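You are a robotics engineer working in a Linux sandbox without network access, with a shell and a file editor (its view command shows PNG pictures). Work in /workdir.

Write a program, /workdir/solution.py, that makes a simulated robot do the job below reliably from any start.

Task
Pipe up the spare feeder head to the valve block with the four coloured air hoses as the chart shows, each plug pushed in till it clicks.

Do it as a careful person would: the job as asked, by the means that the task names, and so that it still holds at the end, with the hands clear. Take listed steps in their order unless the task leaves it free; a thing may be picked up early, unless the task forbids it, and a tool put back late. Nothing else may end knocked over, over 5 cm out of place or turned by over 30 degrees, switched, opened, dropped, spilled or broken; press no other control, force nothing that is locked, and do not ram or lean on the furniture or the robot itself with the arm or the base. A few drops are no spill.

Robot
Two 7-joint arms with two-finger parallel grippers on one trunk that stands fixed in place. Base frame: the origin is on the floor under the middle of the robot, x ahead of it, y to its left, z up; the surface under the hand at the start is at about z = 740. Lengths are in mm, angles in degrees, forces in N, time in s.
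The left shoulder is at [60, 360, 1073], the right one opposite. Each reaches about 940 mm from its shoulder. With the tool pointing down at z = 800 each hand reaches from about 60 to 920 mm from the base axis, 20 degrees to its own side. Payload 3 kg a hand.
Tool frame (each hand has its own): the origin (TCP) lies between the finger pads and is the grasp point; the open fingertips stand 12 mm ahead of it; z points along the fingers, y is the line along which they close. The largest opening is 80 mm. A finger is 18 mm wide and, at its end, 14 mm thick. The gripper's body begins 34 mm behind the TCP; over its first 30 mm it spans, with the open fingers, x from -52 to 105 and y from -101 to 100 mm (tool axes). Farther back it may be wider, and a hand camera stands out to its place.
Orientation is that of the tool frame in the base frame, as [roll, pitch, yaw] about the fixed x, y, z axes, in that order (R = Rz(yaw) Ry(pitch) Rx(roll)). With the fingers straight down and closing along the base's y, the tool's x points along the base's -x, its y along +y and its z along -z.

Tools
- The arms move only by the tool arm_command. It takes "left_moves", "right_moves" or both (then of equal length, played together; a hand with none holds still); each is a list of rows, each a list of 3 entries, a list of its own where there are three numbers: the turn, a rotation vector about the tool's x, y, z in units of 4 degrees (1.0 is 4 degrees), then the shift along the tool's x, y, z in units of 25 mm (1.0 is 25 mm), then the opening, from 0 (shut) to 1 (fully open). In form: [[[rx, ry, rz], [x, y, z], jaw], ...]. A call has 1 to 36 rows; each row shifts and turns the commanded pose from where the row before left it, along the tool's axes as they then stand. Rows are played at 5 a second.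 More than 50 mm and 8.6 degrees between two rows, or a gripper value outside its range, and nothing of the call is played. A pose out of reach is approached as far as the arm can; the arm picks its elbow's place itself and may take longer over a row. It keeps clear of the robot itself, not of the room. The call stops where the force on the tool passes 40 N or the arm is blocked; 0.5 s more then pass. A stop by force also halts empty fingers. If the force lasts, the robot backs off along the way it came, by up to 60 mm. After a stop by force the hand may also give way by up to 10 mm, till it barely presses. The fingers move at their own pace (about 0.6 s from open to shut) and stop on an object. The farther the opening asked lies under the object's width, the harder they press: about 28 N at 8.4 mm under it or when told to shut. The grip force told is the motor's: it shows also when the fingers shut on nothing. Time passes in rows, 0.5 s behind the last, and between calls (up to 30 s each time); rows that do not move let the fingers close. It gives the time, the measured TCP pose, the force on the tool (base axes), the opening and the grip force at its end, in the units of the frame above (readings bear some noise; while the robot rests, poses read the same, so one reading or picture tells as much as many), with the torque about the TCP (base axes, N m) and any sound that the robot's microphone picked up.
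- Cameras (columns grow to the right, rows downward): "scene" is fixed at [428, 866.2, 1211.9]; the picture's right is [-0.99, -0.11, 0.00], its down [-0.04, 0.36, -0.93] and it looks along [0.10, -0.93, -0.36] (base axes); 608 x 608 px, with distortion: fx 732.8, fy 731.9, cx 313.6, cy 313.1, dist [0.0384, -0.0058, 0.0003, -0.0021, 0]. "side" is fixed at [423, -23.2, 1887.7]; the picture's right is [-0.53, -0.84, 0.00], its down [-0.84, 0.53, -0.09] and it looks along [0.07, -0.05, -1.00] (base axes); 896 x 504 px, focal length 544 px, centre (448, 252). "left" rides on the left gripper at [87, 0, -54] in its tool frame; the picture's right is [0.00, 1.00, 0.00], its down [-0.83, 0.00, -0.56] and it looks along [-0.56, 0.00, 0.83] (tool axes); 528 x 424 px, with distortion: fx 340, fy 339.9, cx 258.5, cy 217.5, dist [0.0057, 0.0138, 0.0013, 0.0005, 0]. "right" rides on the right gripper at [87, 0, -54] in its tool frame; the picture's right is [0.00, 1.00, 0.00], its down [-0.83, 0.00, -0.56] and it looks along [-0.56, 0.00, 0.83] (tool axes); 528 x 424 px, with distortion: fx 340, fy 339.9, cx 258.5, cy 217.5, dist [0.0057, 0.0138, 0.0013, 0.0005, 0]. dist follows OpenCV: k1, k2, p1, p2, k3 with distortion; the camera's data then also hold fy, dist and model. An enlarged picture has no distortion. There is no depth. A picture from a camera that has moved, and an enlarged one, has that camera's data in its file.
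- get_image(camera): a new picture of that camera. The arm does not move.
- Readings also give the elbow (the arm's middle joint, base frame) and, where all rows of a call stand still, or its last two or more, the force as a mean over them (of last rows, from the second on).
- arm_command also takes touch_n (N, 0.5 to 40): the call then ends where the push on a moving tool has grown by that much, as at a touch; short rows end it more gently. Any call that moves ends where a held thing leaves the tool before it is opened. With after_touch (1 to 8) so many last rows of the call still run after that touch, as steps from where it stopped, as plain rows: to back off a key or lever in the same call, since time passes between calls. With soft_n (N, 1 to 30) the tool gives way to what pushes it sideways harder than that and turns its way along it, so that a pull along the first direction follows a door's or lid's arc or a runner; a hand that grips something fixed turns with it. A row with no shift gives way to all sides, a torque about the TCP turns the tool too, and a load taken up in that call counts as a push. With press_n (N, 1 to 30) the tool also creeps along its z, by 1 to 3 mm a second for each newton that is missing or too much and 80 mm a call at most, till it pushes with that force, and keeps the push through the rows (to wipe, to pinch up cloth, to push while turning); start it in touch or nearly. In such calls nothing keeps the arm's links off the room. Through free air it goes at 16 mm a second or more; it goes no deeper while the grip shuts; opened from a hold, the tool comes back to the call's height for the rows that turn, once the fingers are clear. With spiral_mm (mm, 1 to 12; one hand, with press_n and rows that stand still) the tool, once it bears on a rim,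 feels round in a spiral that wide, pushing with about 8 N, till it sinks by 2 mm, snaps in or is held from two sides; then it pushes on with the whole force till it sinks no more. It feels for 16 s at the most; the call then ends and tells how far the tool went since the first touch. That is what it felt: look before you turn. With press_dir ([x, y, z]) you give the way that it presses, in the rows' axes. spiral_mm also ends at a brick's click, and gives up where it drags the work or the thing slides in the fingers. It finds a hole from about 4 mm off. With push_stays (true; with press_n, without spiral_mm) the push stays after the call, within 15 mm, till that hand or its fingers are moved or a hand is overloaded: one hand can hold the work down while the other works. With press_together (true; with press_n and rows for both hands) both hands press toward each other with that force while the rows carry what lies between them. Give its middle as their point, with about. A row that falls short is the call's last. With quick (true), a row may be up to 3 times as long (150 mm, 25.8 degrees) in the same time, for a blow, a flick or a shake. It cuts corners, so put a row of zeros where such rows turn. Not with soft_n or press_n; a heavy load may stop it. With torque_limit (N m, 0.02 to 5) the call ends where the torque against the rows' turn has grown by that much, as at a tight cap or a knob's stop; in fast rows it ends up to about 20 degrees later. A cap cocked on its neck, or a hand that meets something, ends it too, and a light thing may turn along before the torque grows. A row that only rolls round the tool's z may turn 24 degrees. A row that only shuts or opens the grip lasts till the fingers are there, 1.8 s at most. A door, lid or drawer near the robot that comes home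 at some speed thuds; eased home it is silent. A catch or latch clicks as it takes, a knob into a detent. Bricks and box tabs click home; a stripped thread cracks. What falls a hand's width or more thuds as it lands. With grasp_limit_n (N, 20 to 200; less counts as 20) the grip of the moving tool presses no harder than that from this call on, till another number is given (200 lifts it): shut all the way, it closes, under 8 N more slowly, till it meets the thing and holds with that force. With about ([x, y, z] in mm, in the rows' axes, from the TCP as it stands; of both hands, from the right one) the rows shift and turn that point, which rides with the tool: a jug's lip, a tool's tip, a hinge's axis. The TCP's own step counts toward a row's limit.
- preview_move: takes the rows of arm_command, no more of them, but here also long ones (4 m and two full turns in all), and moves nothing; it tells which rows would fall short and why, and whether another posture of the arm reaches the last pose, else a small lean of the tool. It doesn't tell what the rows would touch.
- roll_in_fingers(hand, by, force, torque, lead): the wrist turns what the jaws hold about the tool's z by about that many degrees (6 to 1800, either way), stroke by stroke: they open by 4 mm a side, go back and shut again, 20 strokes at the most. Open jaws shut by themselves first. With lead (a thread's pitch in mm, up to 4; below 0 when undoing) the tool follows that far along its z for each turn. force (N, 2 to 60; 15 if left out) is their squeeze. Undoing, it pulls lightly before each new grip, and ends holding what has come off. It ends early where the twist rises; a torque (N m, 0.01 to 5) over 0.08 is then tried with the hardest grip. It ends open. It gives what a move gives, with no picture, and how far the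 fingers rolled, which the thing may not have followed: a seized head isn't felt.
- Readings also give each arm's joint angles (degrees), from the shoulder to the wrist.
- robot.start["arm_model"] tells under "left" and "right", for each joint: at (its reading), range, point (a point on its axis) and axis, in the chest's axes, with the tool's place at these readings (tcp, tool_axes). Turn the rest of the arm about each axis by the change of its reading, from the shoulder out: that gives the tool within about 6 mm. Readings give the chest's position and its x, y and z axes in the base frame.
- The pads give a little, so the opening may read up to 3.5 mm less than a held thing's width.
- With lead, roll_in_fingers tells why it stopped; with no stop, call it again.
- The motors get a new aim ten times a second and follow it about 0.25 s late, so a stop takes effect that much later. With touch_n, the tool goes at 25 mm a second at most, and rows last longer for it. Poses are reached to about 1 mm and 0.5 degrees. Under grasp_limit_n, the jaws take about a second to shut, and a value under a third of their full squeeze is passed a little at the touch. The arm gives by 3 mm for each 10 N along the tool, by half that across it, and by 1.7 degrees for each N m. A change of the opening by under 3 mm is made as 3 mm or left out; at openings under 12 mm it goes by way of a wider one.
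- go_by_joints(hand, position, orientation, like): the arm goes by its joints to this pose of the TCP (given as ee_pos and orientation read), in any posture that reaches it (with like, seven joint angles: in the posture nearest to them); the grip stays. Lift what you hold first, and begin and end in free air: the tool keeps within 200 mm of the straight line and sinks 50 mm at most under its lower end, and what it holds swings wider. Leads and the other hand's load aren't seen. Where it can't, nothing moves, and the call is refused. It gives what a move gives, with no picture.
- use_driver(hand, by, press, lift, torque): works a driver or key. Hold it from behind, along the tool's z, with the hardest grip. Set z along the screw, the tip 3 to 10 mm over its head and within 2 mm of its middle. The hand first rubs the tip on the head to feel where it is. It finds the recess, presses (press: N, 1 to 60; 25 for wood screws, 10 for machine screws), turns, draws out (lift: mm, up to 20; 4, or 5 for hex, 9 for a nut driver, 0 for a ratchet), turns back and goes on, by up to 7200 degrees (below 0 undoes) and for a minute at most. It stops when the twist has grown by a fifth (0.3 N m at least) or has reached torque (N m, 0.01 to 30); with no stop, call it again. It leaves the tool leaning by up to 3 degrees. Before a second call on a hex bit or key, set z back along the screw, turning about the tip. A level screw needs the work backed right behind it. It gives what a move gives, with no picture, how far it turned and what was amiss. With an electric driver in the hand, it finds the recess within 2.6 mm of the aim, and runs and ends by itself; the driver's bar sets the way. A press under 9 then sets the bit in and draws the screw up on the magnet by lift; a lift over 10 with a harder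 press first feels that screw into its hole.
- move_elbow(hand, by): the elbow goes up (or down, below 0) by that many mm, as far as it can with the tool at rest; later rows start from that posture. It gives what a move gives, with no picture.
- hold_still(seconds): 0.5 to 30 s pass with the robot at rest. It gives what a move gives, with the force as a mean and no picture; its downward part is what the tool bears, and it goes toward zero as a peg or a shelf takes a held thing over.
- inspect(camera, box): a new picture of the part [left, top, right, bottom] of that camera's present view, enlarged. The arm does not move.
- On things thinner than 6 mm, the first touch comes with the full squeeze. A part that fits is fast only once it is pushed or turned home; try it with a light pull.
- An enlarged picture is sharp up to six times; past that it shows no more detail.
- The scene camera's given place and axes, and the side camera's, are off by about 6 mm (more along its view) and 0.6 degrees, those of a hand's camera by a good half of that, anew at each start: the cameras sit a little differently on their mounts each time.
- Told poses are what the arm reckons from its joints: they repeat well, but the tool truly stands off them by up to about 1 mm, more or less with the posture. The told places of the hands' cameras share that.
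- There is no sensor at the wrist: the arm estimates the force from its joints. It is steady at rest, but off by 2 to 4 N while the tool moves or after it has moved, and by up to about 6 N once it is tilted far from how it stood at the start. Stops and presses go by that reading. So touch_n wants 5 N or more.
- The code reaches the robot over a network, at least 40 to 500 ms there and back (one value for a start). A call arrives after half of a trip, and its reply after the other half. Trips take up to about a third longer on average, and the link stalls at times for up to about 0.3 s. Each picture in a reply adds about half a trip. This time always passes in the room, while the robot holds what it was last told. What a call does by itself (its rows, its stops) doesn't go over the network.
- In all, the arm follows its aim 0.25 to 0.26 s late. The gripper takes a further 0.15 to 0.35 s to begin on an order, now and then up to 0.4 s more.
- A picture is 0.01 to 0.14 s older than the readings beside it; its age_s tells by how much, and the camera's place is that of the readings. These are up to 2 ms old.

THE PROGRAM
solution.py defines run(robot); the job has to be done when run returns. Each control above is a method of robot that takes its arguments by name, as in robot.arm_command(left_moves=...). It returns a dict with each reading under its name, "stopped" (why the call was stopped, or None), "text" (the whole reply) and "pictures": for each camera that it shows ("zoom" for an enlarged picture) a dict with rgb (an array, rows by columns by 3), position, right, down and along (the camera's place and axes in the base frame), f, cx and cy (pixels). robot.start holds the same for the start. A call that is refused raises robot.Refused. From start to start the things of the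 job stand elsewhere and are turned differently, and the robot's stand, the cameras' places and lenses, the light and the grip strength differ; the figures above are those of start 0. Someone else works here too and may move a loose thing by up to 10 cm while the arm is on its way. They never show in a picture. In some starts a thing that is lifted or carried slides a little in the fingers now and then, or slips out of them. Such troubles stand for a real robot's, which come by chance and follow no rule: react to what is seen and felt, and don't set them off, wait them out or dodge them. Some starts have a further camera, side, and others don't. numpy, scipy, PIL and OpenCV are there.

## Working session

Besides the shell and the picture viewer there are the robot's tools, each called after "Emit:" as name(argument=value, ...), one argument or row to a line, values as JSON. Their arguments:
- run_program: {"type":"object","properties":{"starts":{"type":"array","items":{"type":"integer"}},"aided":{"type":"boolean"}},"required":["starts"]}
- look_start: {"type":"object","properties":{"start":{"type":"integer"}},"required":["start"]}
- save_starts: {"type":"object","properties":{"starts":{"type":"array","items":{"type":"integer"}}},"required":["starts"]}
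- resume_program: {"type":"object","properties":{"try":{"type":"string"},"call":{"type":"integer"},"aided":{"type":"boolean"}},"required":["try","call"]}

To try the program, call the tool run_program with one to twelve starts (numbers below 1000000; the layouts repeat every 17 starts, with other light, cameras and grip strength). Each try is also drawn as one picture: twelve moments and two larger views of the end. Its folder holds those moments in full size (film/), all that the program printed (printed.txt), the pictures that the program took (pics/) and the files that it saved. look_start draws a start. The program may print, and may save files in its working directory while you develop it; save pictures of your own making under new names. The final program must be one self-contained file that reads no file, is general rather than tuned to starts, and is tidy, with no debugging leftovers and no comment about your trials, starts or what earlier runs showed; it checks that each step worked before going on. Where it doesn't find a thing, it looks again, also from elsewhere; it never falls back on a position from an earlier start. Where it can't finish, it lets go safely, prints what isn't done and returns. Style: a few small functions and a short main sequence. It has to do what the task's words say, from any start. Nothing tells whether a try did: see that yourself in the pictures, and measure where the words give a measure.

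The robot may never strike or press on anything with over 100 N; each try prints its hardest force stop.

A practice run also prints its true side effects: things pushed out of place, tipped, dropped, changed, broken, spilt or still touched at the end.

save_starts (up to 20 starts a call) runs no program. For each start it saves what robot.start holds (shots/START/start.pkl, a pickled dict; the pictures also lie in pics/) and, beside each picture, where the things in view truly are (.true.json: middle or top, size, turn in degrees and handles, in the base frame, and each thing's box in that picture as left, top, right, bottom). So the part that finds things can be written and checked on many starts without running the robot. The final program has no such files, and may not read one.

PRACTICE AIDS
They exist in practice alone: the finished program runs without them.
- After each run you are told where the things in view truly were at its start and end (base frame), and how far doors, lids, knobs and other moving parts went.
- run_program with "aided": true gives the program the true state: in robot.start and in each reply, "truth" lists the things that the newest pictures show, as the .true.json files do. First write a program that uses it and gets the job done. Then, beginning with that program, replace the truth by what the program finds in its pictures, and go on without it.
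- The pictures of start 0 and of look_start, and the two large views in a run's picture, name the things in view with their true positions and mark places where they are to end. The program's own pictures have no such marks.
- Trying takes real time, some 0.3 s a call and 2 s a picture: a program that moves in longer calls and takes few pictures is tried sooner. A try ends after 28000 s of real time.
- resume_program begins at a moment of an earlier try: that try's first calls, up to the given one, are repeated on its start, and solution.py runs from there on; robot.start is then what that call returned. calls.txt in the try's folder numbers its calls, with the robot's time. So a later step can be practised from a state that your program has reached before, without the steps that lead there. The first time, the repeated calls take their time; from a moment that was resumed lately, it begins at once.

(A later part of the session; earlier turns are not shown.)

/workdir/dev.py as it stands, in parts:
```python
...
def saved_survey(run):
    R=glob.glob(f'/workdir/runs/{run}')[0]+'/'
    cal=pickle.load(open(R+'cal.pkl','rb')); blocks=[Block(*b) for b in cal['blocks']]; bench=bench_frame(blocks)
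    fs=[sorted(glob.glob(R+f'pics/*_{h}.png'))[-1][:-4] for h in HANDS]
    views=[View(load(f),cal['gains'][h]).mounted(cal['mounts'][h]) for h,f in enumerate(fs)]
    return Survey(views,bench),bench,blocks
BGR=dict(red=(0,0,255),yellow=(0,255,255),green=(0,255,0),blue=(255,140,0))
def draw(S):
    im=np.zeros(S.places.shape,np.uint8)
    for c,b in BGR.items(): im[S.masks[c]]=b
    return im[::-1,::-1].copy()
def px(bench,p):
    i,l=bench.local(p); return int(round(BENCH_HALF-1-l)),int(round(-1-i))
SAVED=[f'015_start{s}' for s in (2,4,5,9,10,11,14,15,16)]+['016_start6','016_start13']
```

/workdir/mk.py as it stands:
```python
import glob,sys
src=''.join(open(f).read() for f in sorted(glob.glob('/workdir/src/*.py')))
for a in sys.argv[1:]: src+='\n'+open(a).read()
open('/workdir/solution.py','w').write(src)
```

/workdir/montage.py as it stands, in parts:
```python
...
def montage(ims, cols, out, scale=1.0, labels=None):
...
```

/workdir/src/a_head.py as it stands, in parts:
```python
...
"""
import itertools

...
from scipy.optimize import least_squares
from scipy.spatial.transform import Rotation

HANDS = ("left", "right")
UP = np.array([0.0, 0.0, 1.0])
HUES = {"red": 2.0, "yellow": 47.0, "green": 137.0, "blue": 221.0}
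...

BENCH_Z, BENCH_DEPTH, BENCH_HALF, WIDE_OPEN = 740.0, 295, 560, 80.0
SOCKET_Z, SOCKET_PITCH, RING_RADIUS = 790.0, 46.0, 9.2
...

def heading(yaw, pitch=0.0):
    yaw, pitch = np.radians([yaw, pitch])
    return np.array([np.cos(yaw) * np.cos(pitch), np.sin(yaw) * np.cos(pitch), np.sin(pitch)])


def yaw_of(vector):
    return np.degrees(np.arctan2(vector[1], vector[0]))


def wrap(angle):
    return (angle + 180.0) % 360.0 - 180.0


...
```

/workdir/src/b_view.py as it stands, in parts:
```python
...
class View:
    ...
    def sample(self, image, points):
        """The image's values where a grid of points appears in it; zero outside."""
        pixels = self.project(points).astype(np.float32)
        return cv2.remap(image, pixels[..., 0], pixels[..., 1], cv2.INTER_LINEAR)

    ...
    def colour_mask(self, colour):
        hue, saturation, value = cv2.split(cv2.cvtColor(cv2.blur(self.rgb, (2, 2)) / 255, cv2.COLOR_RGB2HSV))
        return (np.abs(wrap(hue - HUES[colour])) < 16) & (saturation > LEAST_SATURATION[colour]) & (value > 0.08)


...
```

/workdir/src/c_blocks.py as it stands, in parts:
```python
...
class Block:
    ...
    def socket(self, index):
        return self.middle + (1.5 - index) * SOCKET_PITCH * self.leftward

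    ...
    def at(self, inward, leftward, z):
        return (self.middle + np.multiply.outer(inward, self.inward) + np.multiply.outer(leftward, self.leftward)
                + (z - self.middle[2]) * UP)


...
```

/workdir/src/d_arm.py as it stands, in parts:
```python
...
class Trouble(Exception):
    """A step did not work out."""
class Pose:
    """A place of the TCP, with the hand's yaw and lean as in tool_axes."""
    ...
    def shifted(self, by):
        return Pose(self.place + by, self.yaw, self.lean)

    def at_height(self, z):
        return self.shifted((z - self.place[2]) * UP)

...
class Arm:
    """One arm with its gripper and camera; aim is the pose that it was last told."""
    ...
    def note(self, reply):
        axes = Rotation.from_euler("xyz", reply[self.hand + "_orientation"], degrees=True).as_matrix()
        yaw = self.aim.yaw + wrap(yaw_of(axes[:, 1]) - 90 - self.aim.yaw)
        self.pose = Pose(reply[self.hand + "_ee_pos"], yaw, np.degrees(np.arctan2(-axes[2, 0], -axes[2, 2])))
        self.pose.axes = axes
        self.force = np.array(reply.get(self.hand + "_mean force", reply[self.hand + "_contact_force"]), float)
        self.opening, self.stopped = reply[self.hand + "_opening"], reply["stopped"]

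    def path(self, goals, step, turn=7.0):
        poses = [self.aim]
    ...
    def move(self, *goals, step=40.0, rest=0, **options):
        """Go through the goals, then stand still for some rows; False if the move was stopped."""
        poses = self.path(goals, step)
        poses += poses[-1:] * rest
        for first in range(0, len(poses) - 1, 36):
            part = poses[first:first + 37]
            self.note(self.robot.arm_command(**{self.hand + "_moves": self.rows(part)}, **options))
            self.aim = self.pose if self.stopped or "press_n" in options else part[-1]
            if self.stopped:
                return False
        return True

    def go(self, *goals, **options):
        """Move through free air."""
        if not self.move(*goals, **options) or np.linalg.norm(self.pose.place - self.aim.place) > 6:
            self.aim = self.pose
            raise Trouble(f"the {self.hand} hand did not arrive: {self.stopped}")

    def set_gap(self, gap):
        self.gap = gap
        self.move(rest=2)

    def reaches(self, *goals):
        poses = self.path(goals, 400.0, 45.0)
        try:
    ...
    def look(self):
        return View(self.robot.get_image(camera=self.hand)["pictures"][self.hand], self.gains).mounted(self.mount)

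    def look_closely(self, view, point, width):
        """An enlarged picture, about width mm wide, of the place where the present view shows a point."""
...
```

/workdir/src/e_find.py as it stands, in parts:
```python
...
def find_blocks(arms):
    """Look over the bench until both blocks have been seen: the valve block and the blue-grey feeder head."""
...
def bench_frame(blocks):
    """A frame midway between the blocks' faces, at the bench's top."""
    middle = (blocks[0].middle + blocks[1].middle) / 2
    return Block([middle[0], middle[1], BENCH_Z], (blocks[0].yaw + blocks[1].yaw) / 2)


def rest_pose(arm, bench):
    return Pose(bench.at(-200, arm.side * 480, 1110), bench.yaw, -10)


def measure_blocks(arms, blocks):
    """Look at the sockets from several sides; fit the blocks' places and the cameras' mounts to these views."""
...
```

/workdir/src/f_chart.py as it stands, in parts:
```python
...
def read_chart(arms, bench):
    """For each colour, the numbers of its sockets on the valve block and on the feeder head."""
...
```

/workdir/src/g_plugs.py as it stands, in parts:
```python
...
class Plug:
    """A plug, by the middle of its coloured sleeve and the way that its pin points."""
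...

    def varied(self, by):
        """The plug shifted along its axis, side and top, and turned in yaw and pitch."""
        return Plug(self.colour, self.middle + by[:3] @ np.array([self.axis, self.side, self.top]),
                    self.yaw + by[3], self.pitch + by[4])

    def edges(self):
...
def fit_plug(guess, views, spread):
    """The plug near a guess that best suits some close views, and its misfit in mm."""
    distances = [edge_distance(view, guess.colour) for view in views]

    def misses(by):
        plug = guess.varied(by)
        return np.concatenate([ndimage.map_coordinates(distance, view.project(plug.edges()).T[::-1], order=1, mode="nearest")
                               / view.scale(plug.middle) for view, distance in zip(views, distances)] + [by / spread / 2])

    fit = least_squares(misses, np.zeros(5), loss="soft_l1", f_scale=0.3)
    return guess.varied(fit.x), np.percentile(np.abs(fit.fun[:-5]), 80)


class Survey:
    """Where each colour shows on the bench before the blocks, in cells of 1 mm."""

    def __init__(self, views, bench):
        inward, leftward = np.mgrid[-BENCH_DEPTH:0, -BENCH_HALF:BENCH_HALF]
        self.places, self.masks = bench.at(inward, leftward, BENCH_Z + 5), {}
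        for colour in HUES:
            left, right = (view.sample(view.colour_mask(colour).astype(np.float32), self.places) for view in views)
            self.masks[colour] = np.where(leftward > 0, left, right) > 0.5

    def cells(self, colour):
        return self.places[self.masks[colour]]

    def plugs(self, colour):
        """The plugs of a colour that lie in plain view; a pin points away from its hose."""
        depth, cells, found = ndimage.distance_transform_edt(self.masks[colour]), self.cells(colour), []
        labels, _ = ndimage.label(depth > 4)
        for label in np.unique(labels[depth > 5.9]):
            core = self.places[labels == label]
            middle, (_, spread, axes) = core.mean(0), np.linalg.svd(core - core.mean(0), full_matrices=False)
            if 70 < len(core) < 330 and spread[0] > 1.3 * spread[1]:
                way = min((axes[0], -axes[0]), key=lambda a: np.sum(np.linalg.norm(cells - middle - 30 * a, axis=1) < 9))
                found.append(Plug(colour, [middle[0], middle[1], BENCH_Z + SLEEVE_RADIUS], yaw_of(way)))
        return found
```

View /workdir/v/a.png

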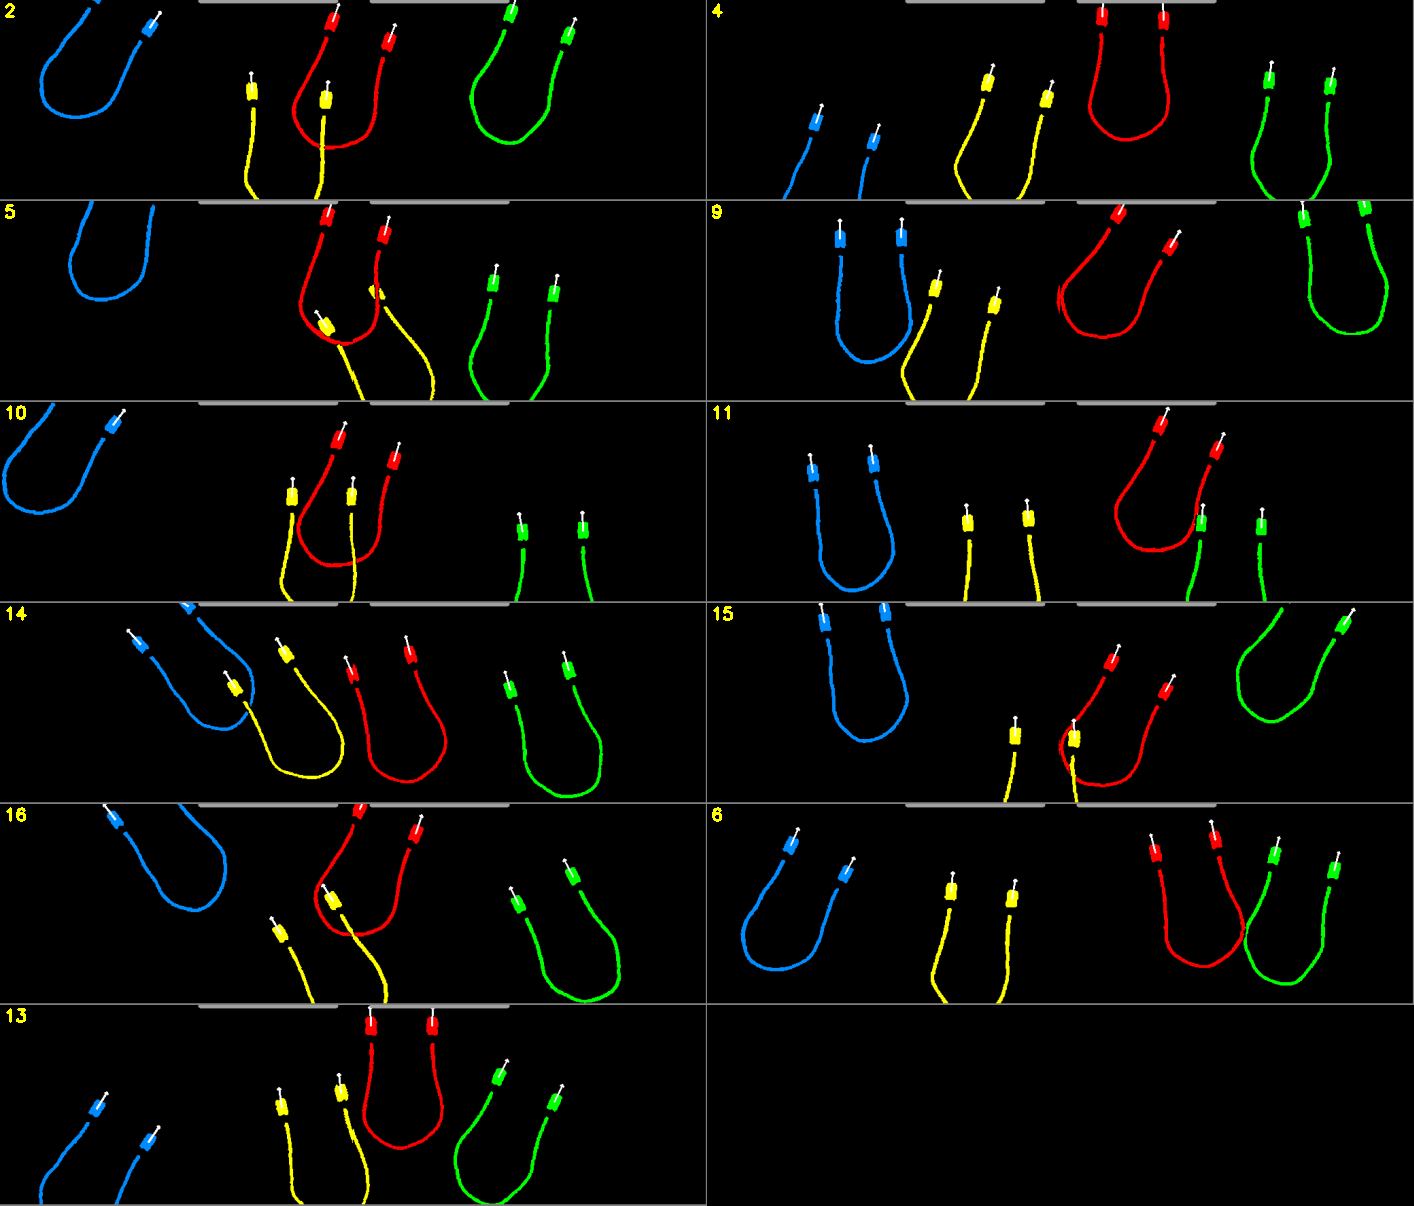

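```bash
cd /workdir && python3 - <<'E'
p='src/a_head.py'; s=open(p).read()
s=s.replace("from scipy.spatial.transform import Rotation\n","from scipy.sparse import csgraph\nfrom scipy.spatial.distance import cdist\nfrom scipy.spatial.transform import Rotation\n")
a=s.index("BENCH_Z, BENCH_DEPTH"); b=s.index("\n\ndef heading")
s=s[:a]+'''BENCH_Z, BENCH_DEPTH, BENCH_HALF = 740.0, 295, 560
SOCKET_Z, SOCKET_PITCH, RING_RADIUS = 790.0, 46.0, 9.2
BLOCKS_HALF, BESIDE_BLOCKS = 262, 40    # the blocks' half width with their feet; free depth beside them
SLEEVE_RADIUS, SLEEVE_HALF, FERRULE_RADIUS, PIN_LENGTH = 7.5, 12.1, 5.5, 15.0
WIDE_OPEN, AJAR = 80.0, 27.0
GRIP_LEAN, GRIP_BACK, GRIP_UP, CARRY_Z = 20.0, 7.0, 8.0, 825.0
'''+s[b:]
open(p,'w').write(s)

p='src/d_arm.py'; s=open(p).read()
a=s.index("    def go("); b=s.index("    def set_gap")
s=s[:a]+'''    def go(self, *goals, **options):
        """Move through free air; wait for an arm that lags, and make up for one that has ended beside its aim."""
        self.move(*goals, **options)
        for wait in (True, False):
            if not self.stopped and np.linalg.norm(self.pose.place - goals[-1].place) > 3:
                self.aim = self.aim if wait else self.pose
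                self.move(goals[-1], step=10, rest=5)
        if self.stopped or np.linalg.norm(self.pose.place - goals[-1].place) > 4:
            self.aim = self.pose
            raise Trouble(f"the {self.hand} hand did not arrive ({self.stopped or 'out of reach'})")

'''+s[b:]
s=s.replace('''reply["stopped"]
''','''reply["stopped"]
        self.clicked = any(line.startswith("heard") and "snap" in line for line in reply["text"].splitlines())
''')
s=s.replace('''self.aim = self.pose if self.stopped or "press_n" in options else part[-1]''','''self.aim = self.pose if self.stopped else part[-1]''')
open(p,'w').write(s)

p='src/g_plugs.py'; s=open(p).read()
s=s[:s.index("\n\nclass Survey")]
s=s.replace('''    def varied(self, by):
        """The plug shifted along its axis, side and top, and turned in yaw and pitch."""
        return Plug(self.colour, self.middle + by[:3] @ np.array([self.axis, self.side, self.top]),
                    self.yaw + by[3], self.pitch + by[4])
''','''    def varied(self, along=0.0, aside=0.0, up=0.0, yaw=0.0, pitch=0.0):
        middle = self.middle + along * self.axis + aside * self.side + up * self.top
        return Plug(self.colour, middle, self.yaw + yaw, self.pitch + pitch)

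    def local(self, points):
        return (points - self.middle) @ np.array([self.axis, self.side, self.top]).T

    def grip(self):
        """The hand's pose for holding the plug."""
        return Pose(self.varied(-GRIP_BACK, up=GRIP_UP).middle, self.yaw, GRIP_LEAN + self.pitch)
''')
s=s.replace("guess.varied(by)","guess.varied(*by)").replace("guess.varied(fit.x)","guess.varied(*fit.x)")
open(p,'w').write(s)
E
cat > src/h_survey.py <<'E'

# ---------------------------------------------------------------- the state of the bench

def longest_line(points):
    """The longest line through scattered points, across any gaps, as points 1 mm apart."""
    tree = csgraph.minimum_spanning_tree(cdist(points, points))
    first = csgraph.dijkstra(tree, False, 0).argmax()
    lengths, before = csgraph.dijkstra(tree, False, first, return_predecessors=True)
    chain = [lengths.argmax()]
    while chain[-1] != first:
        chain.append(before[chain[-1]])
    line = points[chain]
    for blur in (4.0, 0.5):
        run = np.r_[0, np.cumsum(np.linalg.norm(np.diff(line, axis=0), axis=1))]
        line = np.array([np.interp(np.arange(0, run[-1]), run, values) for values in line.T]).T
        line = ndimage.gaussian_filter1d(line, blur, axis=0, mode="nearest")
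    return line


class Map:
    """Where each colour shows on the bench before and beside the blocks, in cells of 1 mm."""

    def __init__(self, views, bench):
        inward, leftward = np.mgrid[-BENCH_DEPTH:BESIDE_BLOCKS, -BENCH_HALF:BENCH_HALF]
        self.places, self.masks = bench.at(inward, leftward, BENCH_Z + 5), {}
        for colour in HUES:
            left, right = (view.sample(view.colour_mask(colour).astype(np.float32), self.places) for view in views)
            mask = (np.where(leftward > 0, left, right) > 0.5) & ((inward < 0) | (abs(leftward) > BLOCKS_HALF))
            labels, _ = ndimage.label(mask)
            self.masks[colour] = mask & (np.bincount(labels.ravel())[labels] > 25)

    def cells(self, *colours):
        return np.concatenate([np.zeros((0, 3))] + [self.places[self.masks[colour]] for colour in colours])

    def line(self, colour):
        """The middle line of a hose from end to end, anticlockwise; None if too little of it shows."""
        rows, cols = np.nonzero(self.masks[colour])
        if len(rows) < 200:
            return None
        squares = np.unique(np.c_[rows, cols] // 5, axis=0, return_inverse=True)[1].ravel()
        cells = self.cells(colour)
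        near = cdist(cells[np.unique(squares, return_index=True)[1]], cells) < 7
        line = longest_line(np.unique(near @ cells / near.sum(1)[:, None], axis=0))
        return line if np.cross(line - line[0], np.gradient(line, axis=0))[:, 2].sum() > 0 else line[::-1]

    def plug(self, colour, line):
        """The plug that lies in plain view at the start of a hose's line, or None."""
        depth = ndimage.distance_transform_edt(self.masks[colour])
        labels, _ = ndimage.label(depth > 4)
        for label in np.unique(labels[depth > 5.9]):
            core = self.places[labels == label]
            middle, (_, spread, axes) = core.mean(0), np.linalg.svd(core - core.mean(0), full_matrices=False)
            way = axes[0] * np.sign(axes[0] @ (middle - line[:50][-1]))
            if 70 < len(core) < 330 and spread[0] > 1.3 * spread[1] and np.linalg.norm(middle - line[0]) < 20:
                return Plug(colour, [middle[0], middle[1], BENCH_Z + SLEEVE_RADIUS], yaw_of(way))
        return None


class End:
    """One end of a hose. home is its plug as it sits when clicked in; the rest is what the last survey showed."""

    def __init__(self, colour, block, index, bench):
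        self.colour, self.block, self.index = colour, block, index
        self.home = Plug(colour, block.socket(index) - SLEEVE_HALF * block.inward, block.yaw)
        self.leftward = bench.local(self.home.middle)[1]
        self.side = int(np.sign(self.leftward))
        self.mate = self.plug = self.line = None
        self.in_socket = self.done = False

    def check_socket(self, view):
        fits = [fit_plug(self.home.varied(-back), [view], np.array([10, 0.5, 0.5, 2, 2])) for back in (0, 8)]
        plug, misfit = min(fits, key=lambda fit: fit[1])
        along, aside, _ = self.home.local(plug.middle)
        self.in_socket = misfit < 1.0 and abs(aside) < 3 and -PIN_LENGTH < along < 3
        self.done = self.in_socket and along > -1.5
        self.plug = self.home.varied(along) if self.in_socket else None
        LOG('   socket', self.colour, self.side, round(along, 1), round(aside, 1), round(misfit, 2)) if misfit < 2 else 0

    def trace(self, bench_map):
        """Find this end on the bench: the end away from a mate in its socket, else the one on its own side."""
        self.line = bench_map.line(self.colour)
        if self.line is None or self.in_socket:
            return
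        if self.mate.in_socket:
            flip = np.linalg.norm(self.line[[0, -1]] - self.mate.home.middle, axis=1).argmax()
        else:
            flip = self.side < 0
        self.line = self.line[::-1] if flip else self.line
        self.plug = bench_map.plug(self.colour, self.line)


class Site:
    """The arms, the blocks and the eight hose ends."""

    def __init__(self, arms, blocks, chart):
        self.arms, self.blocks, self.bench, self.map, self.ends = arms, blocks, bench_frame(blocks), None, []
        for colour, indices in chart.items():
            first, second = (End(colour, block, index, self.bench) for block, index in zip(blocks, indices))
            first.mate, second.mate = second, first
            self.ends += [first, second]

    def survey(self):
        """Look down with both hands: which plugs are home, and where do the others lie?"""
        for arm in sorted(self.arms, key=lambda arm: arm.side * self.bench.local(arm.pose.place)[1]):
            arm.gap = WIDE_OPEN
            arm.go(Pose(self.bench.at(-110, arm.side * 220, 1110), self.bench.yaw, -25), rest=2)
        views = [arm.look() for arm in self.arms]
        for arm, view in zip(self.arms, views):
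            ends = [end for end in self.ends if end.side == arm.side]
            close = arm.look_closely(view, ends[0].block.middle - 20 * self.bench.inward, 200)
            for end in ends:
                end.check_socket(close)
        self.map = Map(views, self.bench)
        for end in self.ends:
            end.trace(self.map)

    def arm_for(self, *poses):
        """The arm that reaches all these poses, by choice the nearer one; None if neither does."""
        leftward = np.mean([self.bench.local(pose.place)[1] for pose in poses])
        return next((arm for arm in sorted(self.arms, key=lambda arm: -arm.side * leftward) if arm.reaches(*poses)), None)

    def make_room(self, arm):
        for other in self.arms:
            if other is not arm:
                other.go(rest_pose(other, self.bench))
E
cat > src/i_plan.py <<'E'

# ---------------------------------------------------------------- room for the hand

def corners(xs, ys, zs):
    return np.array(list(itertools.product(xs, ys, zs)), float)


HAND_HULL = np.r_[corners((-10, 10), (-28, 28), (12,)), corners((-10, 10), (-40, 40), (-20,)),
                  corners((-30, 0, 30), np.linspace(-102, 102, 15), (-34, -110)),
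                  corners((-52,), (-16, 16), (-43, -110)), corners((91, 106), (-15, 15), (-44, -60))]


def gaps(points, others):
    """For each point, the level distance to the nearest of the others."""
    return cdist(np.atleast_2d(points)[:, :2], others[:, :2]).min(1, initial=1000.0)


def hand_fits(site, pose):
    """Whether the hand can come down to a pose clear of the blocks, the chart and the plugs in their sockets."""
    hull = pose.place + HAND_HULL @ pose.axes.T
    inward, leftward = site.bench.local(hull).T
    plugs = [end.home.varied(-back).middle for end in site.ends if end.in_socket for back in (0, 15, 30)]
    return (np.all(inward < np.where(abs(leftward) < BLOCKS_HALF, -6, BESIDE_BLOCKS))
            and gaps(hull[hull[:, 2] < SOCKET_Z + 20], np.reshape(plugs, (-1, 3))).min() > 18)


def fingers_fit(site, colour, pose):
    """Whether the fingers would come down on the bare bench, with nothing but this hose between them."""
    def under(cells):
        along, aside = np.abs((cells - pose.place) @ np.array([heading(pose.yaw), heading(pose.yaw + 90)]).T).T
        return aside[(along < 14) & (aside < AJAR / 2 + 17)]

    return not len(under(site.map.cells(*set(HUES) - {colour}))) and np.sum(under(site.map.cells(colour)) > 12) < 10


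def covered(site, end, colours):
    """The places along an end's hose, in mm from its tip, where hoses of these colours lie over it."""
    return np.nonzero(gaps(end.line, site.map.cells(*colours)) < 0.9)[0]


def piped(site):
    return {end.colour for end in site.ends if end.in_socket and end.mate.in_socket}


def under_span(site, end, points):
    """Whether points lie where an end's hose hangs once both its plugs are in."""
    inward, leftward = site.bench.local(points).T
    low, high = sorted((end.leftward, end.mate.leftward))
    return (inward > -150) & (leftward > low - 20) & (leftward < high + 20)


def free_places(site, end, spans):
    """Places on the bench for a loose plug, clear of other things and of the spans of these ends, nearest first."""
    inward, leftward = site.bench.local(end.line[12])
    places = site.bench.at(*corners(range(-230, -80, 10), leftward + np.arange(-200, 201, 10), (0,)).T[:2], BENCH_Z)
    others = np.r_[site.map.cells(*set(HUES) - {end.colour})[::3], end.line[-60:]]
    room = np.min([gaps(places - back * site.bench.inward, others) for back in (-15, 10, 35, 60)], axis=0)
    cost = np.linalg.norm(places - end.line[12], axis=1) + 20 * np.maximum(42 - room, 0)
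    cost += 1000 * (np.linalg.norm(places - end.line[12], axis=1) < 25)
    cost += 1000 * (np.linalg.norm(places - end.line[-1], axis=1) > 290)
    cost += 1000 * (end.side * site.bench.local(places)[:, 1] < end.side * site.bench.local(end.line[-12])[1] + 45)
    cost += 1000 * (abs(site.bench.local(places)[:, 1]) > BENCH_HALF - 90)
    for span in spans:
        cost += 1000 * under_span(site, span, places + 25 * site.bench.inward)
    return places[np.argsort(cost)]


def in_the_way(site, end):
    """Loose ends of other hoses that lie over this hose, or where it is going to hang."""
    found = []
    for other in site.ends:
        if other.colour != end.colour and not other.in_socket and other.line is not None:
            crossings = end.line[covered(site, end, [other.colour])]
            if under_span(site, end, other.line[12]) or gaps(other.line[:len(other.line) // 2], crossings).min() < 5:
                found.append(other)
    return found
E
cat > src/j_moves.py <<'E'

# ---------------------------------------------------------------- handling

def let_go(arm):
    """Open the fingers a little and lift the hand clear."""
    arm.set_gap(AJAR)
    arm.go(arm.aim.shifted(-40 * arm.aim.axes[:, 2]), step=12)
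    arm.go(arm.aim.at_height(max(arm.aim.place[2], 910)))


def take(arm, pose, least, most):
    """Come down on a thing and grip it; its width must read between least and most."""
    arm.gap = AJAR
    arm.go(pose.shifted(22 * UP), step=25)
    arm.move(pose, step=4, touch_n=10)
    if arm.pose.place[2] > pose.place[2] + 3:
        raise Trouble("the fingers came down on something")
    arm.set_gap(0.0)
    if not least < arm.opening < most:
        raise Trouble(f"the grip closed at {arm.opening:.1f} mm")


def plan_shift(site, end, spans):
    """An arm, and poses for pinching a hose near its end and for laying that end down at a free place."""
    bench, line = site.bench, end.line
    beyond = covered(site, end, piped(site)).max(initial=20) + 30
    grips = []
    for run in range(beyond, len(line) - 50, 8):
        way = wrap(yaw_of(line[run - 8] - line[run + 8]) - bench.yaw)
        grip = Pose(line[run], bench.yaw + wrap(2 * way) / 2, 0).at_height(BENCH_Z + 12.7)
        if hand_fits(site, grip) and fingers_fit(site, end.colour, grip):
            grips.append((run, way, grip))
    for place, (run, way, grip) in itertools.product(free_places(site, end, spans)[:60:10], grips[:15:2]):
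        yaw = np.clip(grip.yaw - way, bench.yaw - 85, bench.yaw + 85)
        inward, leftward = bench.local(place - (run - 12) * heading(bench.yaw + way + yaw - grip.yaw))
        drop = Pose(bench.at(max(inward, 15 - BENCH_DEPTH), leftward, BENCH_Z + 15), yaw, 0)
        arm = hand_fits(site, drop) and site.arm_for(grip.at_height(900), grip, drop, drop.at_height(900))
        if arm:
            return arm, grip, drop
    raise Trouble(f"there is no room to take hold of the {end.colour} hose")


def shift(site, end, spans):
    arm, grip, drop = plan_shift(site, end, spans)
    LOG('SHIFT', end.colour, end.side, arm.hand, site.bench.local(grip.place), round(grip.yaw - site.bench.yaw), '->', site.bench.local(drop.place), round(drop.yaw - site.bench.yaw))
    site.make_room(arm)
    arm.go(grip.at_height(900))
    take(arm, grip, 1.0, 8.0)
    arm.go(grip.shifted(22 * UP), drop.shifted(20 * UP), drop, step=15)
    let_go(arm)


def look_at_plug(arm, guess):
    """Measure a plug from two sides on the way down to it."""
    views = []
    for pose in (Pose(guess.middle + 130 * UP, guess.yaw, 5), guess.grip().shifted(55 * UP)):
        arm.go(pose, rest=2)
        views.append(arm.look_closely(arm.look(), guess.middle, 80))
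    plug, misfit = fit_plug(guess, views, np.array([10, 10, 4, 20, 8]))
    LOG('   lying', guess.local(plug.middle), round(plug.yaw - guess.yaw), round(plug.pitch, 1), round(misfit, 2)); TRUTH(plug)
    if misfit > 0.8 or abs(plug.pitch) > 20 or np.linalg.norm(plug.middle - guess.middle) > 25:
        raise Trouble(f"the {plug.colour} plug does not lie as it seemed to")
    if plug.middle[2] < BENCH_Z + SLEEVE_RADIUS + 1.5 and abs(plug.pitch) < 4:
        return Plug(plug.colour, [*plug.middle[:2], BENCH_Z + SLEEVE_RADIUS], plug.yaw)
    return plug


def aim_held_plug(arm, home):
    """Look how the plug sits in the fingers; the hand's pose that puts it home, or None if it sits askew."""
    guess = Plug(home.colour, arm.pose.place, arm.pose.yaw, arm.pose.lean - GRIP_LEAN).varied(GRIP_BACK, up=-GRIP_UP)
    view = arm.look_closely(arm.look(), guess.middle, 50)
    fits = [fit_plug(guess.varied(pitch=pitch), [view], np.array([4, 1, 4, 2, 12])) for pitch in (0, -12, 12)]
    plug, misfit = min(fits, key=lambda fit: fit[1])
    along, aside, up = plug.local(arm.pose.place)
    lean = arm.pose.lean - plug.pitch
    LOG('   held', np.array([along, aside, up]), 'lean', round(lean, 1), 'yaw', round(plug.yaw - guess.yaw, 1), round(misfit, 2)); TRUTH(plug)
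    if misfit > 0.8 or not (14 < lean < 30 and -13 < along < -2 and 2 < up < 13):
        return None
    return Pose(home.varied(along, up=up).middle, home.yaw, lean)


def click_in(arm, home, goal):
    """Feel the pin into its socket and push till it clicks; False if it has not found the socket."""
    def short():
        return (goal.place - arm.pose.place) @ home.axis

    idle = arm.force
    arm.move(rest=5, press_n=30, spiral_mm=4, press_dir=(home.axis @ arm.aim.axes).tolist())
    LOG('   spiral', arm.clicked, home.local(arm.pose.place) - home.local(goal.place), (arm.force - idle) @ np.array([home.axis, home.side, home.top]).T)
    arm.aim, clicked = arm.pose, arm.clicked
    for angle in range(0, 1800, 110):
        if clicked or short() > PIN_LENGTH - 5:
            break
        force = arm.force - idle
        push, wobble = -force @ home.axis, heading(angle)[:2] @ np.array([home.side, home.top])
        ease = (force + push * home.axis + 2 * wobble * (push > 25)) / 8
        arm.move(arm.aim.shifted(np.clip((33 - push) / 4, -1, 2.5) * home.axis + ease), rest=2)
        clicked = arm.clicked
        LOG('   push', arm.clicked, home.local(arm.pose.place) - home.local(goal.place), (arm.force - idle) @ np.array([home.axis, home.side, home.top]).T)
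    arm.move(arm.pose, step=3)
    return clicked or short() <= PIN_LENGTH - 5


def route(site, end):
    """Poses from above a lying plug to above the front of its socket; the first plug of a hose goes well round."""
    lift, over = end.plug.grip().at_height(CARRY_Z), end.home.varied(-PIN_LENGTH - 5).grip().at_height(CARRY_Z)
    inward, leftward = site.bench.local(lift.place)
    back = -100 if end.mate.in_socket else -190
    clear = Pose(site.bench.at(min(inward, back), leftward, CARRY_Z), lift.yaw, lift.lean)
    return [lift, clear, Pose(site.bench.at(back, end.leftward, CARRY_Z), over.yaw, over.lean), over]


def connect(site, end, arm):
    """Pick up a lying plug and click it into its socket; lay it down again if that fails."""
    LOG('CONNECT', end.colour, end.side, arm.hand, site.bench.local(end.plug.middle), round(end.plug.yaw - site.bench.yaw))
    site.make_room(arm)
    end.plug = look_at_plug(arm, end.plug)
    path = route(site, end)
    take(arm, end.plug.grip(), 11.5, 16.0)
    arm.go(*path, step=20, rest=2)
    for _ in range(2):
        goal = aim_held_plug(arm, end.home)
        if goal is None:
            break
        front = goal.shifted(-(PIN_LENGTH + 4) * end.home.axis)
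        arm.go(front, step=8, rest=2)
        if click_in(arm, end.home, goal):
            return let_go(arm)
        arm.go(front, path[-1], step=8, rest=2)
    arm.go(*path[::-1], end.plug.grip().shifted(6 * UP), step=15)
    raise Trouble(f"the {end.colour} plug did not go in")


def push_home(site, end):
    """Take hold of a plug that stands proud of its socket and push it on."""
    LOG('PUSH HOME', end.colour, end.side)
    grip = end.plug.grip()
    arm = site.arm_for(grip.at_height(900), grip)
    if arm is None:
        raise Trouble(f"the {end.colour} plug is out of reach")
    site.make_room(arm)
    arm.go(grip.at_height(900))
    take(arm, grip, 11.5, 16.0)
    click_in(arm, end.home, end.home.grip())
    let_go(arm)
E
cat > src/k_main.py <<'E'

# ---------------------------------------------------------------- the job

def next_end(site, tries):
    """The end to work on: that of a hose already begun, else of the hose nearest the sockets, the leading end first."""
    def order(end):
        inward, leftward = site.bench.local(end.line.mean(0))
        outward = end.side * ((end.leftward + end.mate.leftward) / 2 - leftward)
        return tries[end] // 6, not end.in_socket, not end.mate.in_socket, round(np.hypot(inward, leftward)), -outward

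    return min((end for end in site.ends if not end.done and end.line is not None), key=order, default=None)


def arm_to_connect(site, end):
    """The arm that can pick up an end's plug as it lies and bring it to its socket, or None."""
    if end.plug is None or len(covered(site, end, piped(site))):
        return None
    grip = end.plug.grip()
    if hand_fits(site, grip) and fingers_fit(site, end.colour, grip):
        return site.arm_for(grip.at_height(880), grip, *route(site, end), end.home.grip())
    return None


def work_on(site, end, tries):
    """Take one step towards getting an end's plug home."""
    if end.in_socket:
        return push_home(site, end)
    spans = [other for other in site.ends if other.colour in piped(site)]
    for other in in_the_way(site, end):
        if tries[other, end.colour] < 2:
            tries[other, end.colour] += 1
            return shift(site, other, spans + [end])
    tries[end] += 1
    arm = arm_to_connect(site, end) if tries[end] % 4 else None
    return connect(site, end, arm) if arm else shift(site, end, spans)


def recover(arms):
    for arm in arms:
        if arm.pose.place[2] < 880:
            let_go(arm)


def pipe_up(site):
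    tries = collections.Counter()
    for _ in range(45):
        try:
            site.survey(); SNAP(site)
            end = next_end(site, tries)
            if end is None:
                return
            work_on(site, end, tries)
        except Trouble as trouble:
            print("Trying again:", trouble); LOG('TROUBLE', trouble)
            recover(site.arms)
    site.survey()


def run(robot):
    arms = [Arm(robot, hand) for hand in HANDS]
    try:
        blocks = measure_blocks(arms, find_blocks(arms))
        site = Site(arms, blocks, read_chart(arms, bench_frame(blocks)))
        pipe_up(site)
    except Trouble as trouble:
        print("Not done:", trouble)
        return
    missing = [f"{end.colour} plug" for end in site.ends if not end.done]
    print("Not done: " + ", ".join(missing) if missing else "All eight plugs are clicked in.")
E
sed -i 's/^import itertools/import collections\nimport itertools/' src/a_head.py
cat >> wrap.py <<'E'
def TRUTH(plug):
    T=[t for t in SPY.last.get('truth') or [] if t['name']==plug.colour+' hose plug']
    if T:
        t=min(T,key=lambda t:np.linalg.norm(t['centre']-plug.middle))
        LOG('      truth-est',plug.local(np.array(t['centre'])),'yaw',round(wrap(t['yaw']+90-plug.yaw)),'tilt',t['tilt'])
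def SNAP(site,n=[0]):
    if not n[0]: pickle.dump(dict(blocks=[(b.middle,b.yaw) for b in site.blocks],mounts=[a.mount for a in site.arms],gains=[a.gains for a in site.arms]),open('cal.pkl','wb'))
    im=np.zeros(site.map.places.shape,np.uint8)
    for c,b in dict(red=(0,0,255),yellow=(0,255,255),green=(0,255,0),blue=(255,140,0)).items(): im[site.map.masks[c]]=b
    im=im[::-1,::-1].copy()
    def px(p): i,l=site.bench.local(p); return int(round(BENCH_HALF-1-l)),int(round(BESIDE_BLOCKS-1-i))
    for b in site.blocks: cv2.line(im,px(b.at(4,100,790)),px(b.at(4,-100,790)),(130,130,130),6)
    for e in site.ends:
        if e.in_socket: cv2.circle(im,px(e.home.middle+30*e.home.axis),7,(255,255,255) if e.done else (255,0,255),-1)
        elif e.plug: cv2.arrowedLine(im,px(e.plug.middle),px(e.plug.middle+28*e.plug.axis),(255,255,255),2)
    cv2.imwrite(f'map{n[0]:02d}.png',im); LOG('SURVEY',n[0],'done',sum(e.done for e in site.ends)); n[0]+=1
E
python3 - <<'E'
p='/workdir/dev.py'; s=open(p).read()
s=s.replace("return Survey(views,bench),bench,blocks","return Map(views,bench),bench,blocks").replace("int(round(-1-i))","int(round(BESIDE_BLOCKS-1-i))")
s+='''
def LOG(*a): print(*a)
def TRUTH(p): pass
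class FakeArm:
    def __init__(s,h): s.hand=h; s.side=1 if h=='left' else -1
    def reaches(s,*p): return True
CHART={'red': (0, 1), 'yellow': (2, 3), 'green': (3, 2), 'blue': (1, 0)}
'''
open(p,'w').write(s)
E
cat > t9.py <<'E'
from dev import *
import time
ims=[]
for r in SAVED:
    t=time.time()
    S,bench,blocks=saved_survey(r); im=draw(S)
    site=Site([FakeArm(h) for h in HANDS],blocks,CHART); site.map=S
    for e in site.ends: e.trace(S)
    for e in site.ends:
        cv2.polylines(im,[np.array([px(bench,p) for p in e.line])],False,(255,0,255),1)
        if e.plug: p=e.plug; cv2.arrowedLine(im,px(bench,p.middle),px(bench,p.middle+28*p.axis),(255,255,255),2)
    end=next_end(site,collections.Counter())
    way=in_the_way(site,end)
    print(r,end.colour,end.side,[(o.colour,o.side) for o in way],bool(arm_to_connect(site,end)),[len(e.line) for e in site.ends[::2]],round(time.time()-t,1))
    for o,sp in [(o,[end]) for o in way]+([] if arm_to_connect(site,end) else [(end,[])]):
        try:
            a,g,d=plan_shift(site,o,sp); cv2.arrowedLine(im,px(bench,g.place),px(bench,d.place),(200,200,200),2,tipLength=.15); cv2.circle(im,px(bench,free_places(site,o,sp)[0]),8,(200,200,200),2)
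        except Trouble as e: print(e)
    ims.append(im[:,40:-40]); im[-2:]=128; im[:,-42:]=128
montage(ims,2,'v/a.png',0.62,[r[9:] for r in SAVED])
E
python3 t9.py
```

```text
015_start2 red 1 [('yellow', 1), ('yellow', -1)] False [466, 435, 469, 460] 1.1
015_start4 red 1 [('yellow', 1), ('yellow', -1)] False [464, 443, 460, 301] 1.0
015_start5 red 1 [] False [461, 381, 444, 438] 0.9
015_start9 red 1 [] False [463, 399, 463, 456] 0.9
015_start10 red 1 [('yellow', 1)] True [464, 376, 276, 458] 0.9
015_start11 red 1 [] False [452, 324, 329, 460] 0.9
015_start14 red 1 [('yellow', 1), ('yellow', -1)] True [455, 450, 450, 441] 0.9
015_start15 red 1 [('yellow', 1)] True [456, 284, 475, 463] 0.9
015_start16 red 1 [('yellow', 1)] False [449, 359, 463, 452] 0.9
016_start6 yellow -1 [('red', 1)] True [453, 437, 461, 448] 0.9
016_start13 red 1 [] False [466, 386, 454, 364] 0.9
```

View /workdir/v/a.png

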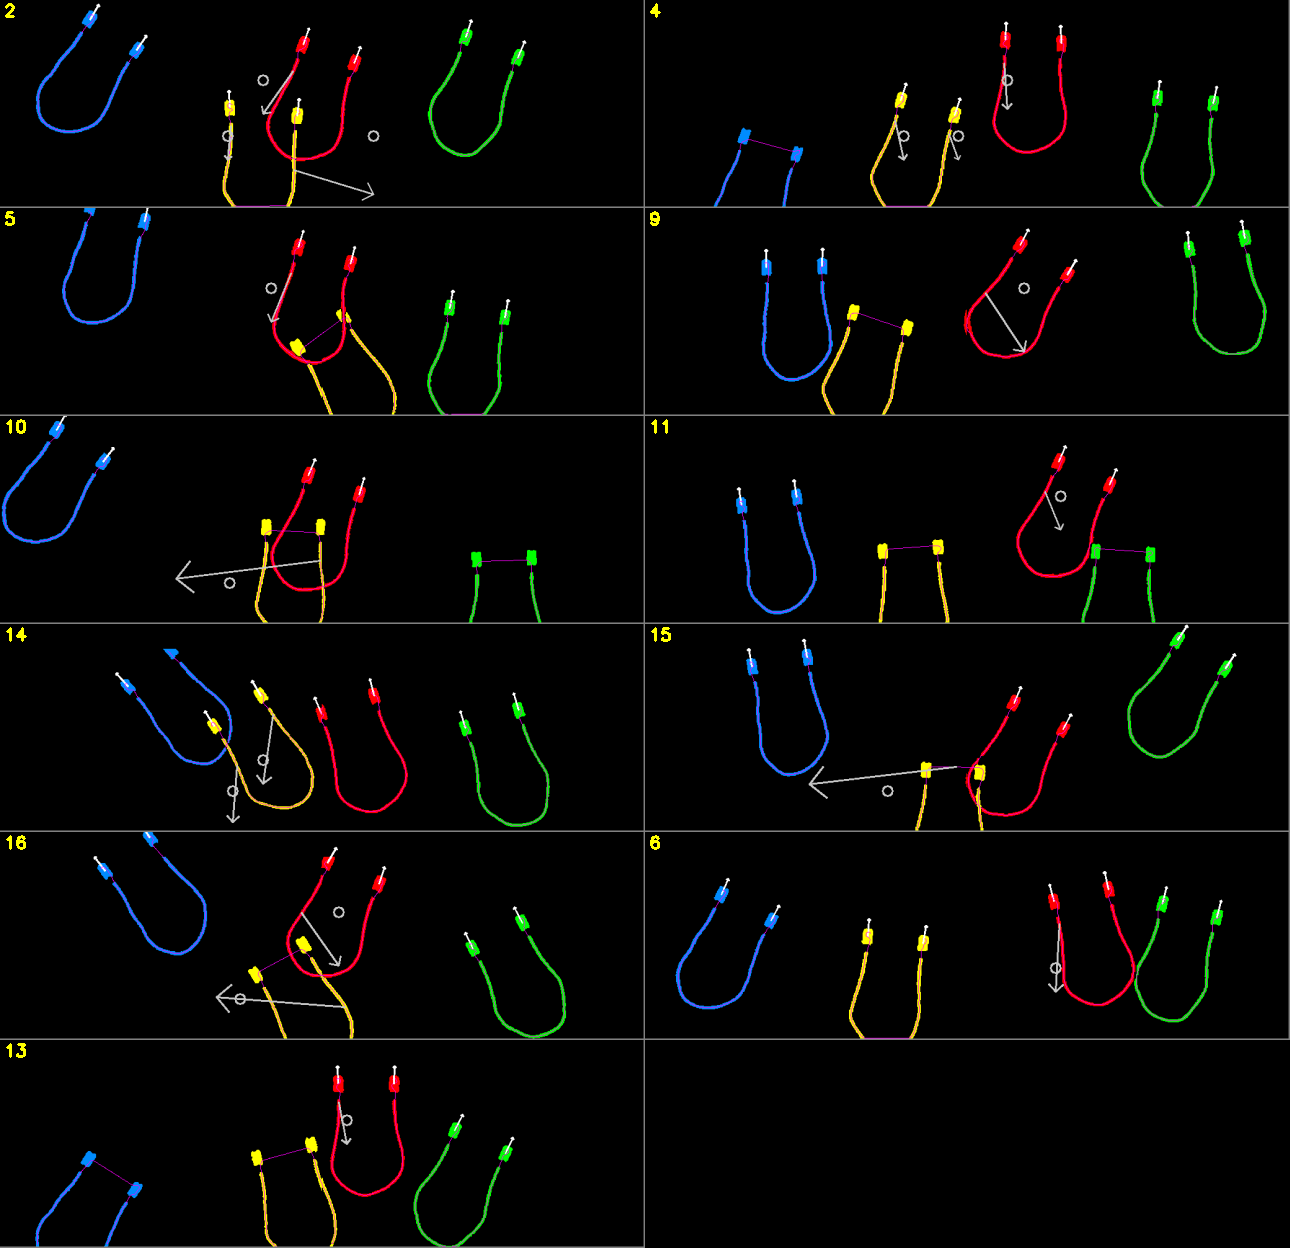

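```bash
cd /workdir && python3 - <<'E'
p='src/h_survey.py'; s=open(p).read()
s=s.replace('''def longest_line(points):
    """The longest line through scattered points, across any gaps, as points 1 mm apart."""
    tree = csgraph.minimum_spanning_tree(cdist(points, points))
''','''def longest_line(points, at_edge):
    """The longest line through scattered points, 1 mm a step; it leaps gaps, by choice those along the bench's edge."""
    tree = csgraph.minimum_spanning_tree(cdist(points, points) * np.where(np.outer(at_edge, at_edge), 0.08, 1))
''')
s=s.replace('''        line = longest_line(np.unique(near @ cells / near.sum(1)[:, None], axis=0))
''','''        points = np.unique(near @ cells / near.sum(1)[:, None], axis=0)
        line = longest_line(points, self.bench.local(points)[:, 0] < 8 - BENCH_DEPTH)
''')
s=s.replace("self.places, self.masks = bench.at(inward, leftward, BENCH_Z + 5), {}","self.bench, self.places, self.masks = bench, bench.at(inward, leftward, BENCH_Z + 5), {}")
open(p,'w').write(s)

p='src/j_moves.py'; s=open(p).read()
a=s.index("def plan_shift"); b=s.index("def look_at_plug"); c=s.index("def aim_held_plug")
look=s[b:c]
s=s[:a]+look+'''def holds(site, end):
    """Where a loose end can be held, best first: the hand's pose, the way to the plug, and how far off its middle is."""
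    beyond, found = covered(site, end, piped(site)).max(initial=0), []
    if end.plug and not beyond:
        found.append((end.plug.grip(), end.plug.yaw, GRIP_BACK))
    for run in range(max(beyond + 30, 50), len(end.line) - 50, 8):
        way = site.bench.yaw + wrap(yaw_of(end.line[run - 8] - end.line[run + 8]) - site.bench.yaw)
        pose = Pose(end.line[run], site.bench.yaw + wrap(2 * (way - site.bench.yaw)) / 2, 0)
        found.append((pose.at_height(BENCH_Z + 12.7), way, run - SLEEVE_HALF))
    return [hold for hold in found if hand_fits(site, hold[0]) and fingers_fit(site, end.colour, hold[0])]


def plan_shift(site, end, spans):
    """An arm, and its poses for taking hold of a loose end and for laying it down at a free place."""
    bench = site.bench
    for (grip, way, off), place in itertools.product(holds(site, end)[:15:2], free_places(site, end, spans)[:40:10]):
        yaw = np.clip(grip.yaw - way, -85, 85) + bench.yaw
        inward, leftward = bench.local(place - off * heading(way + yaw - grip.yaw))
        drop = Pose(bench.at(max(inward, 15 - BENCH_DEPTH), leftward, grip.place[2] + 2), yaw, grip.lean)
        arm = hand_fits(site, drop) and site.arm_for(grip.at_height(900), grip, drop, drop.at_height(900))
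        if arm:
            return arm, grip, drop
    raise Trouble(f"there is no room to take hold of the {end.colour} hose")


def shift(site, end, spans):
    """Lay a loose end at a free place, holding it by its plug or else by the hose behind that."""
    arm, grip, drop = plan_shift(site, end, spans)
    LOG('SHIFT', end.colour, end.side, arm.hand, 'lean', grip.lean, site.bench.local(grip.place), round(grip.yaw - site.bench.yaw), '->', site.bench.local(drop.place), round(drop.yaw - site.bench.yaw))
    site.make_room(arm)
    if grip.lean:
        take(arm, look_at_plug(arm, end.plug).grip(), 11.5, 16.0)
    else:
        arm.go(grip.at_height(900))
        take(arm, grip, 1.0, 8.0)
    arm.go(arm.aim.shifted(25 * UP), drop.shifted(25 * UP), drop, step=15)
    let_go(arm)


'''+s[c:]
open(p,'w').write(s)
E
python3 t9.py; python3 mk.py wrap.py
```

```text
015_start2 red 1 [('yellow', 1), ('yellow', -1)] False [466, 435, 469, 460] 1.1
015_start4 red 1 [('yellow', 1), ('yellow', -1)] False [464, 443, 460, 338] 0.6
015_start5 red 1 [('yellow', -1)] False [461, 424, 444, 438] 0.7
015_start9 red 1 [('yellow', 1)] False [463, 437, 463, 456] 0.7
015_start10 red 1 [('yellow', 1), ('yellow', -1)] True [464, 429, 332, 458] 0.7
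015_start11 red 1 [] False [452, 361, 353, 460] 0.6
015_start14 red 1 [('yellow', 1), ('yellow', -1)] True [455, 450, 450, 441] 0.7
015_start15 red 1 [('yellow', -1)] True [456, 310, 475, 463] 0.7
015_start16 red 1 [('yellow', -1)] False [449, 427, 463, 452] 0.7
016_start6 yellow -1 [('red', 1)] True [453, 437, 461, 448] 0.7
016_start13 red 1 [('yellow', -1)] False [466, 438, 454, 410] 0.6
```

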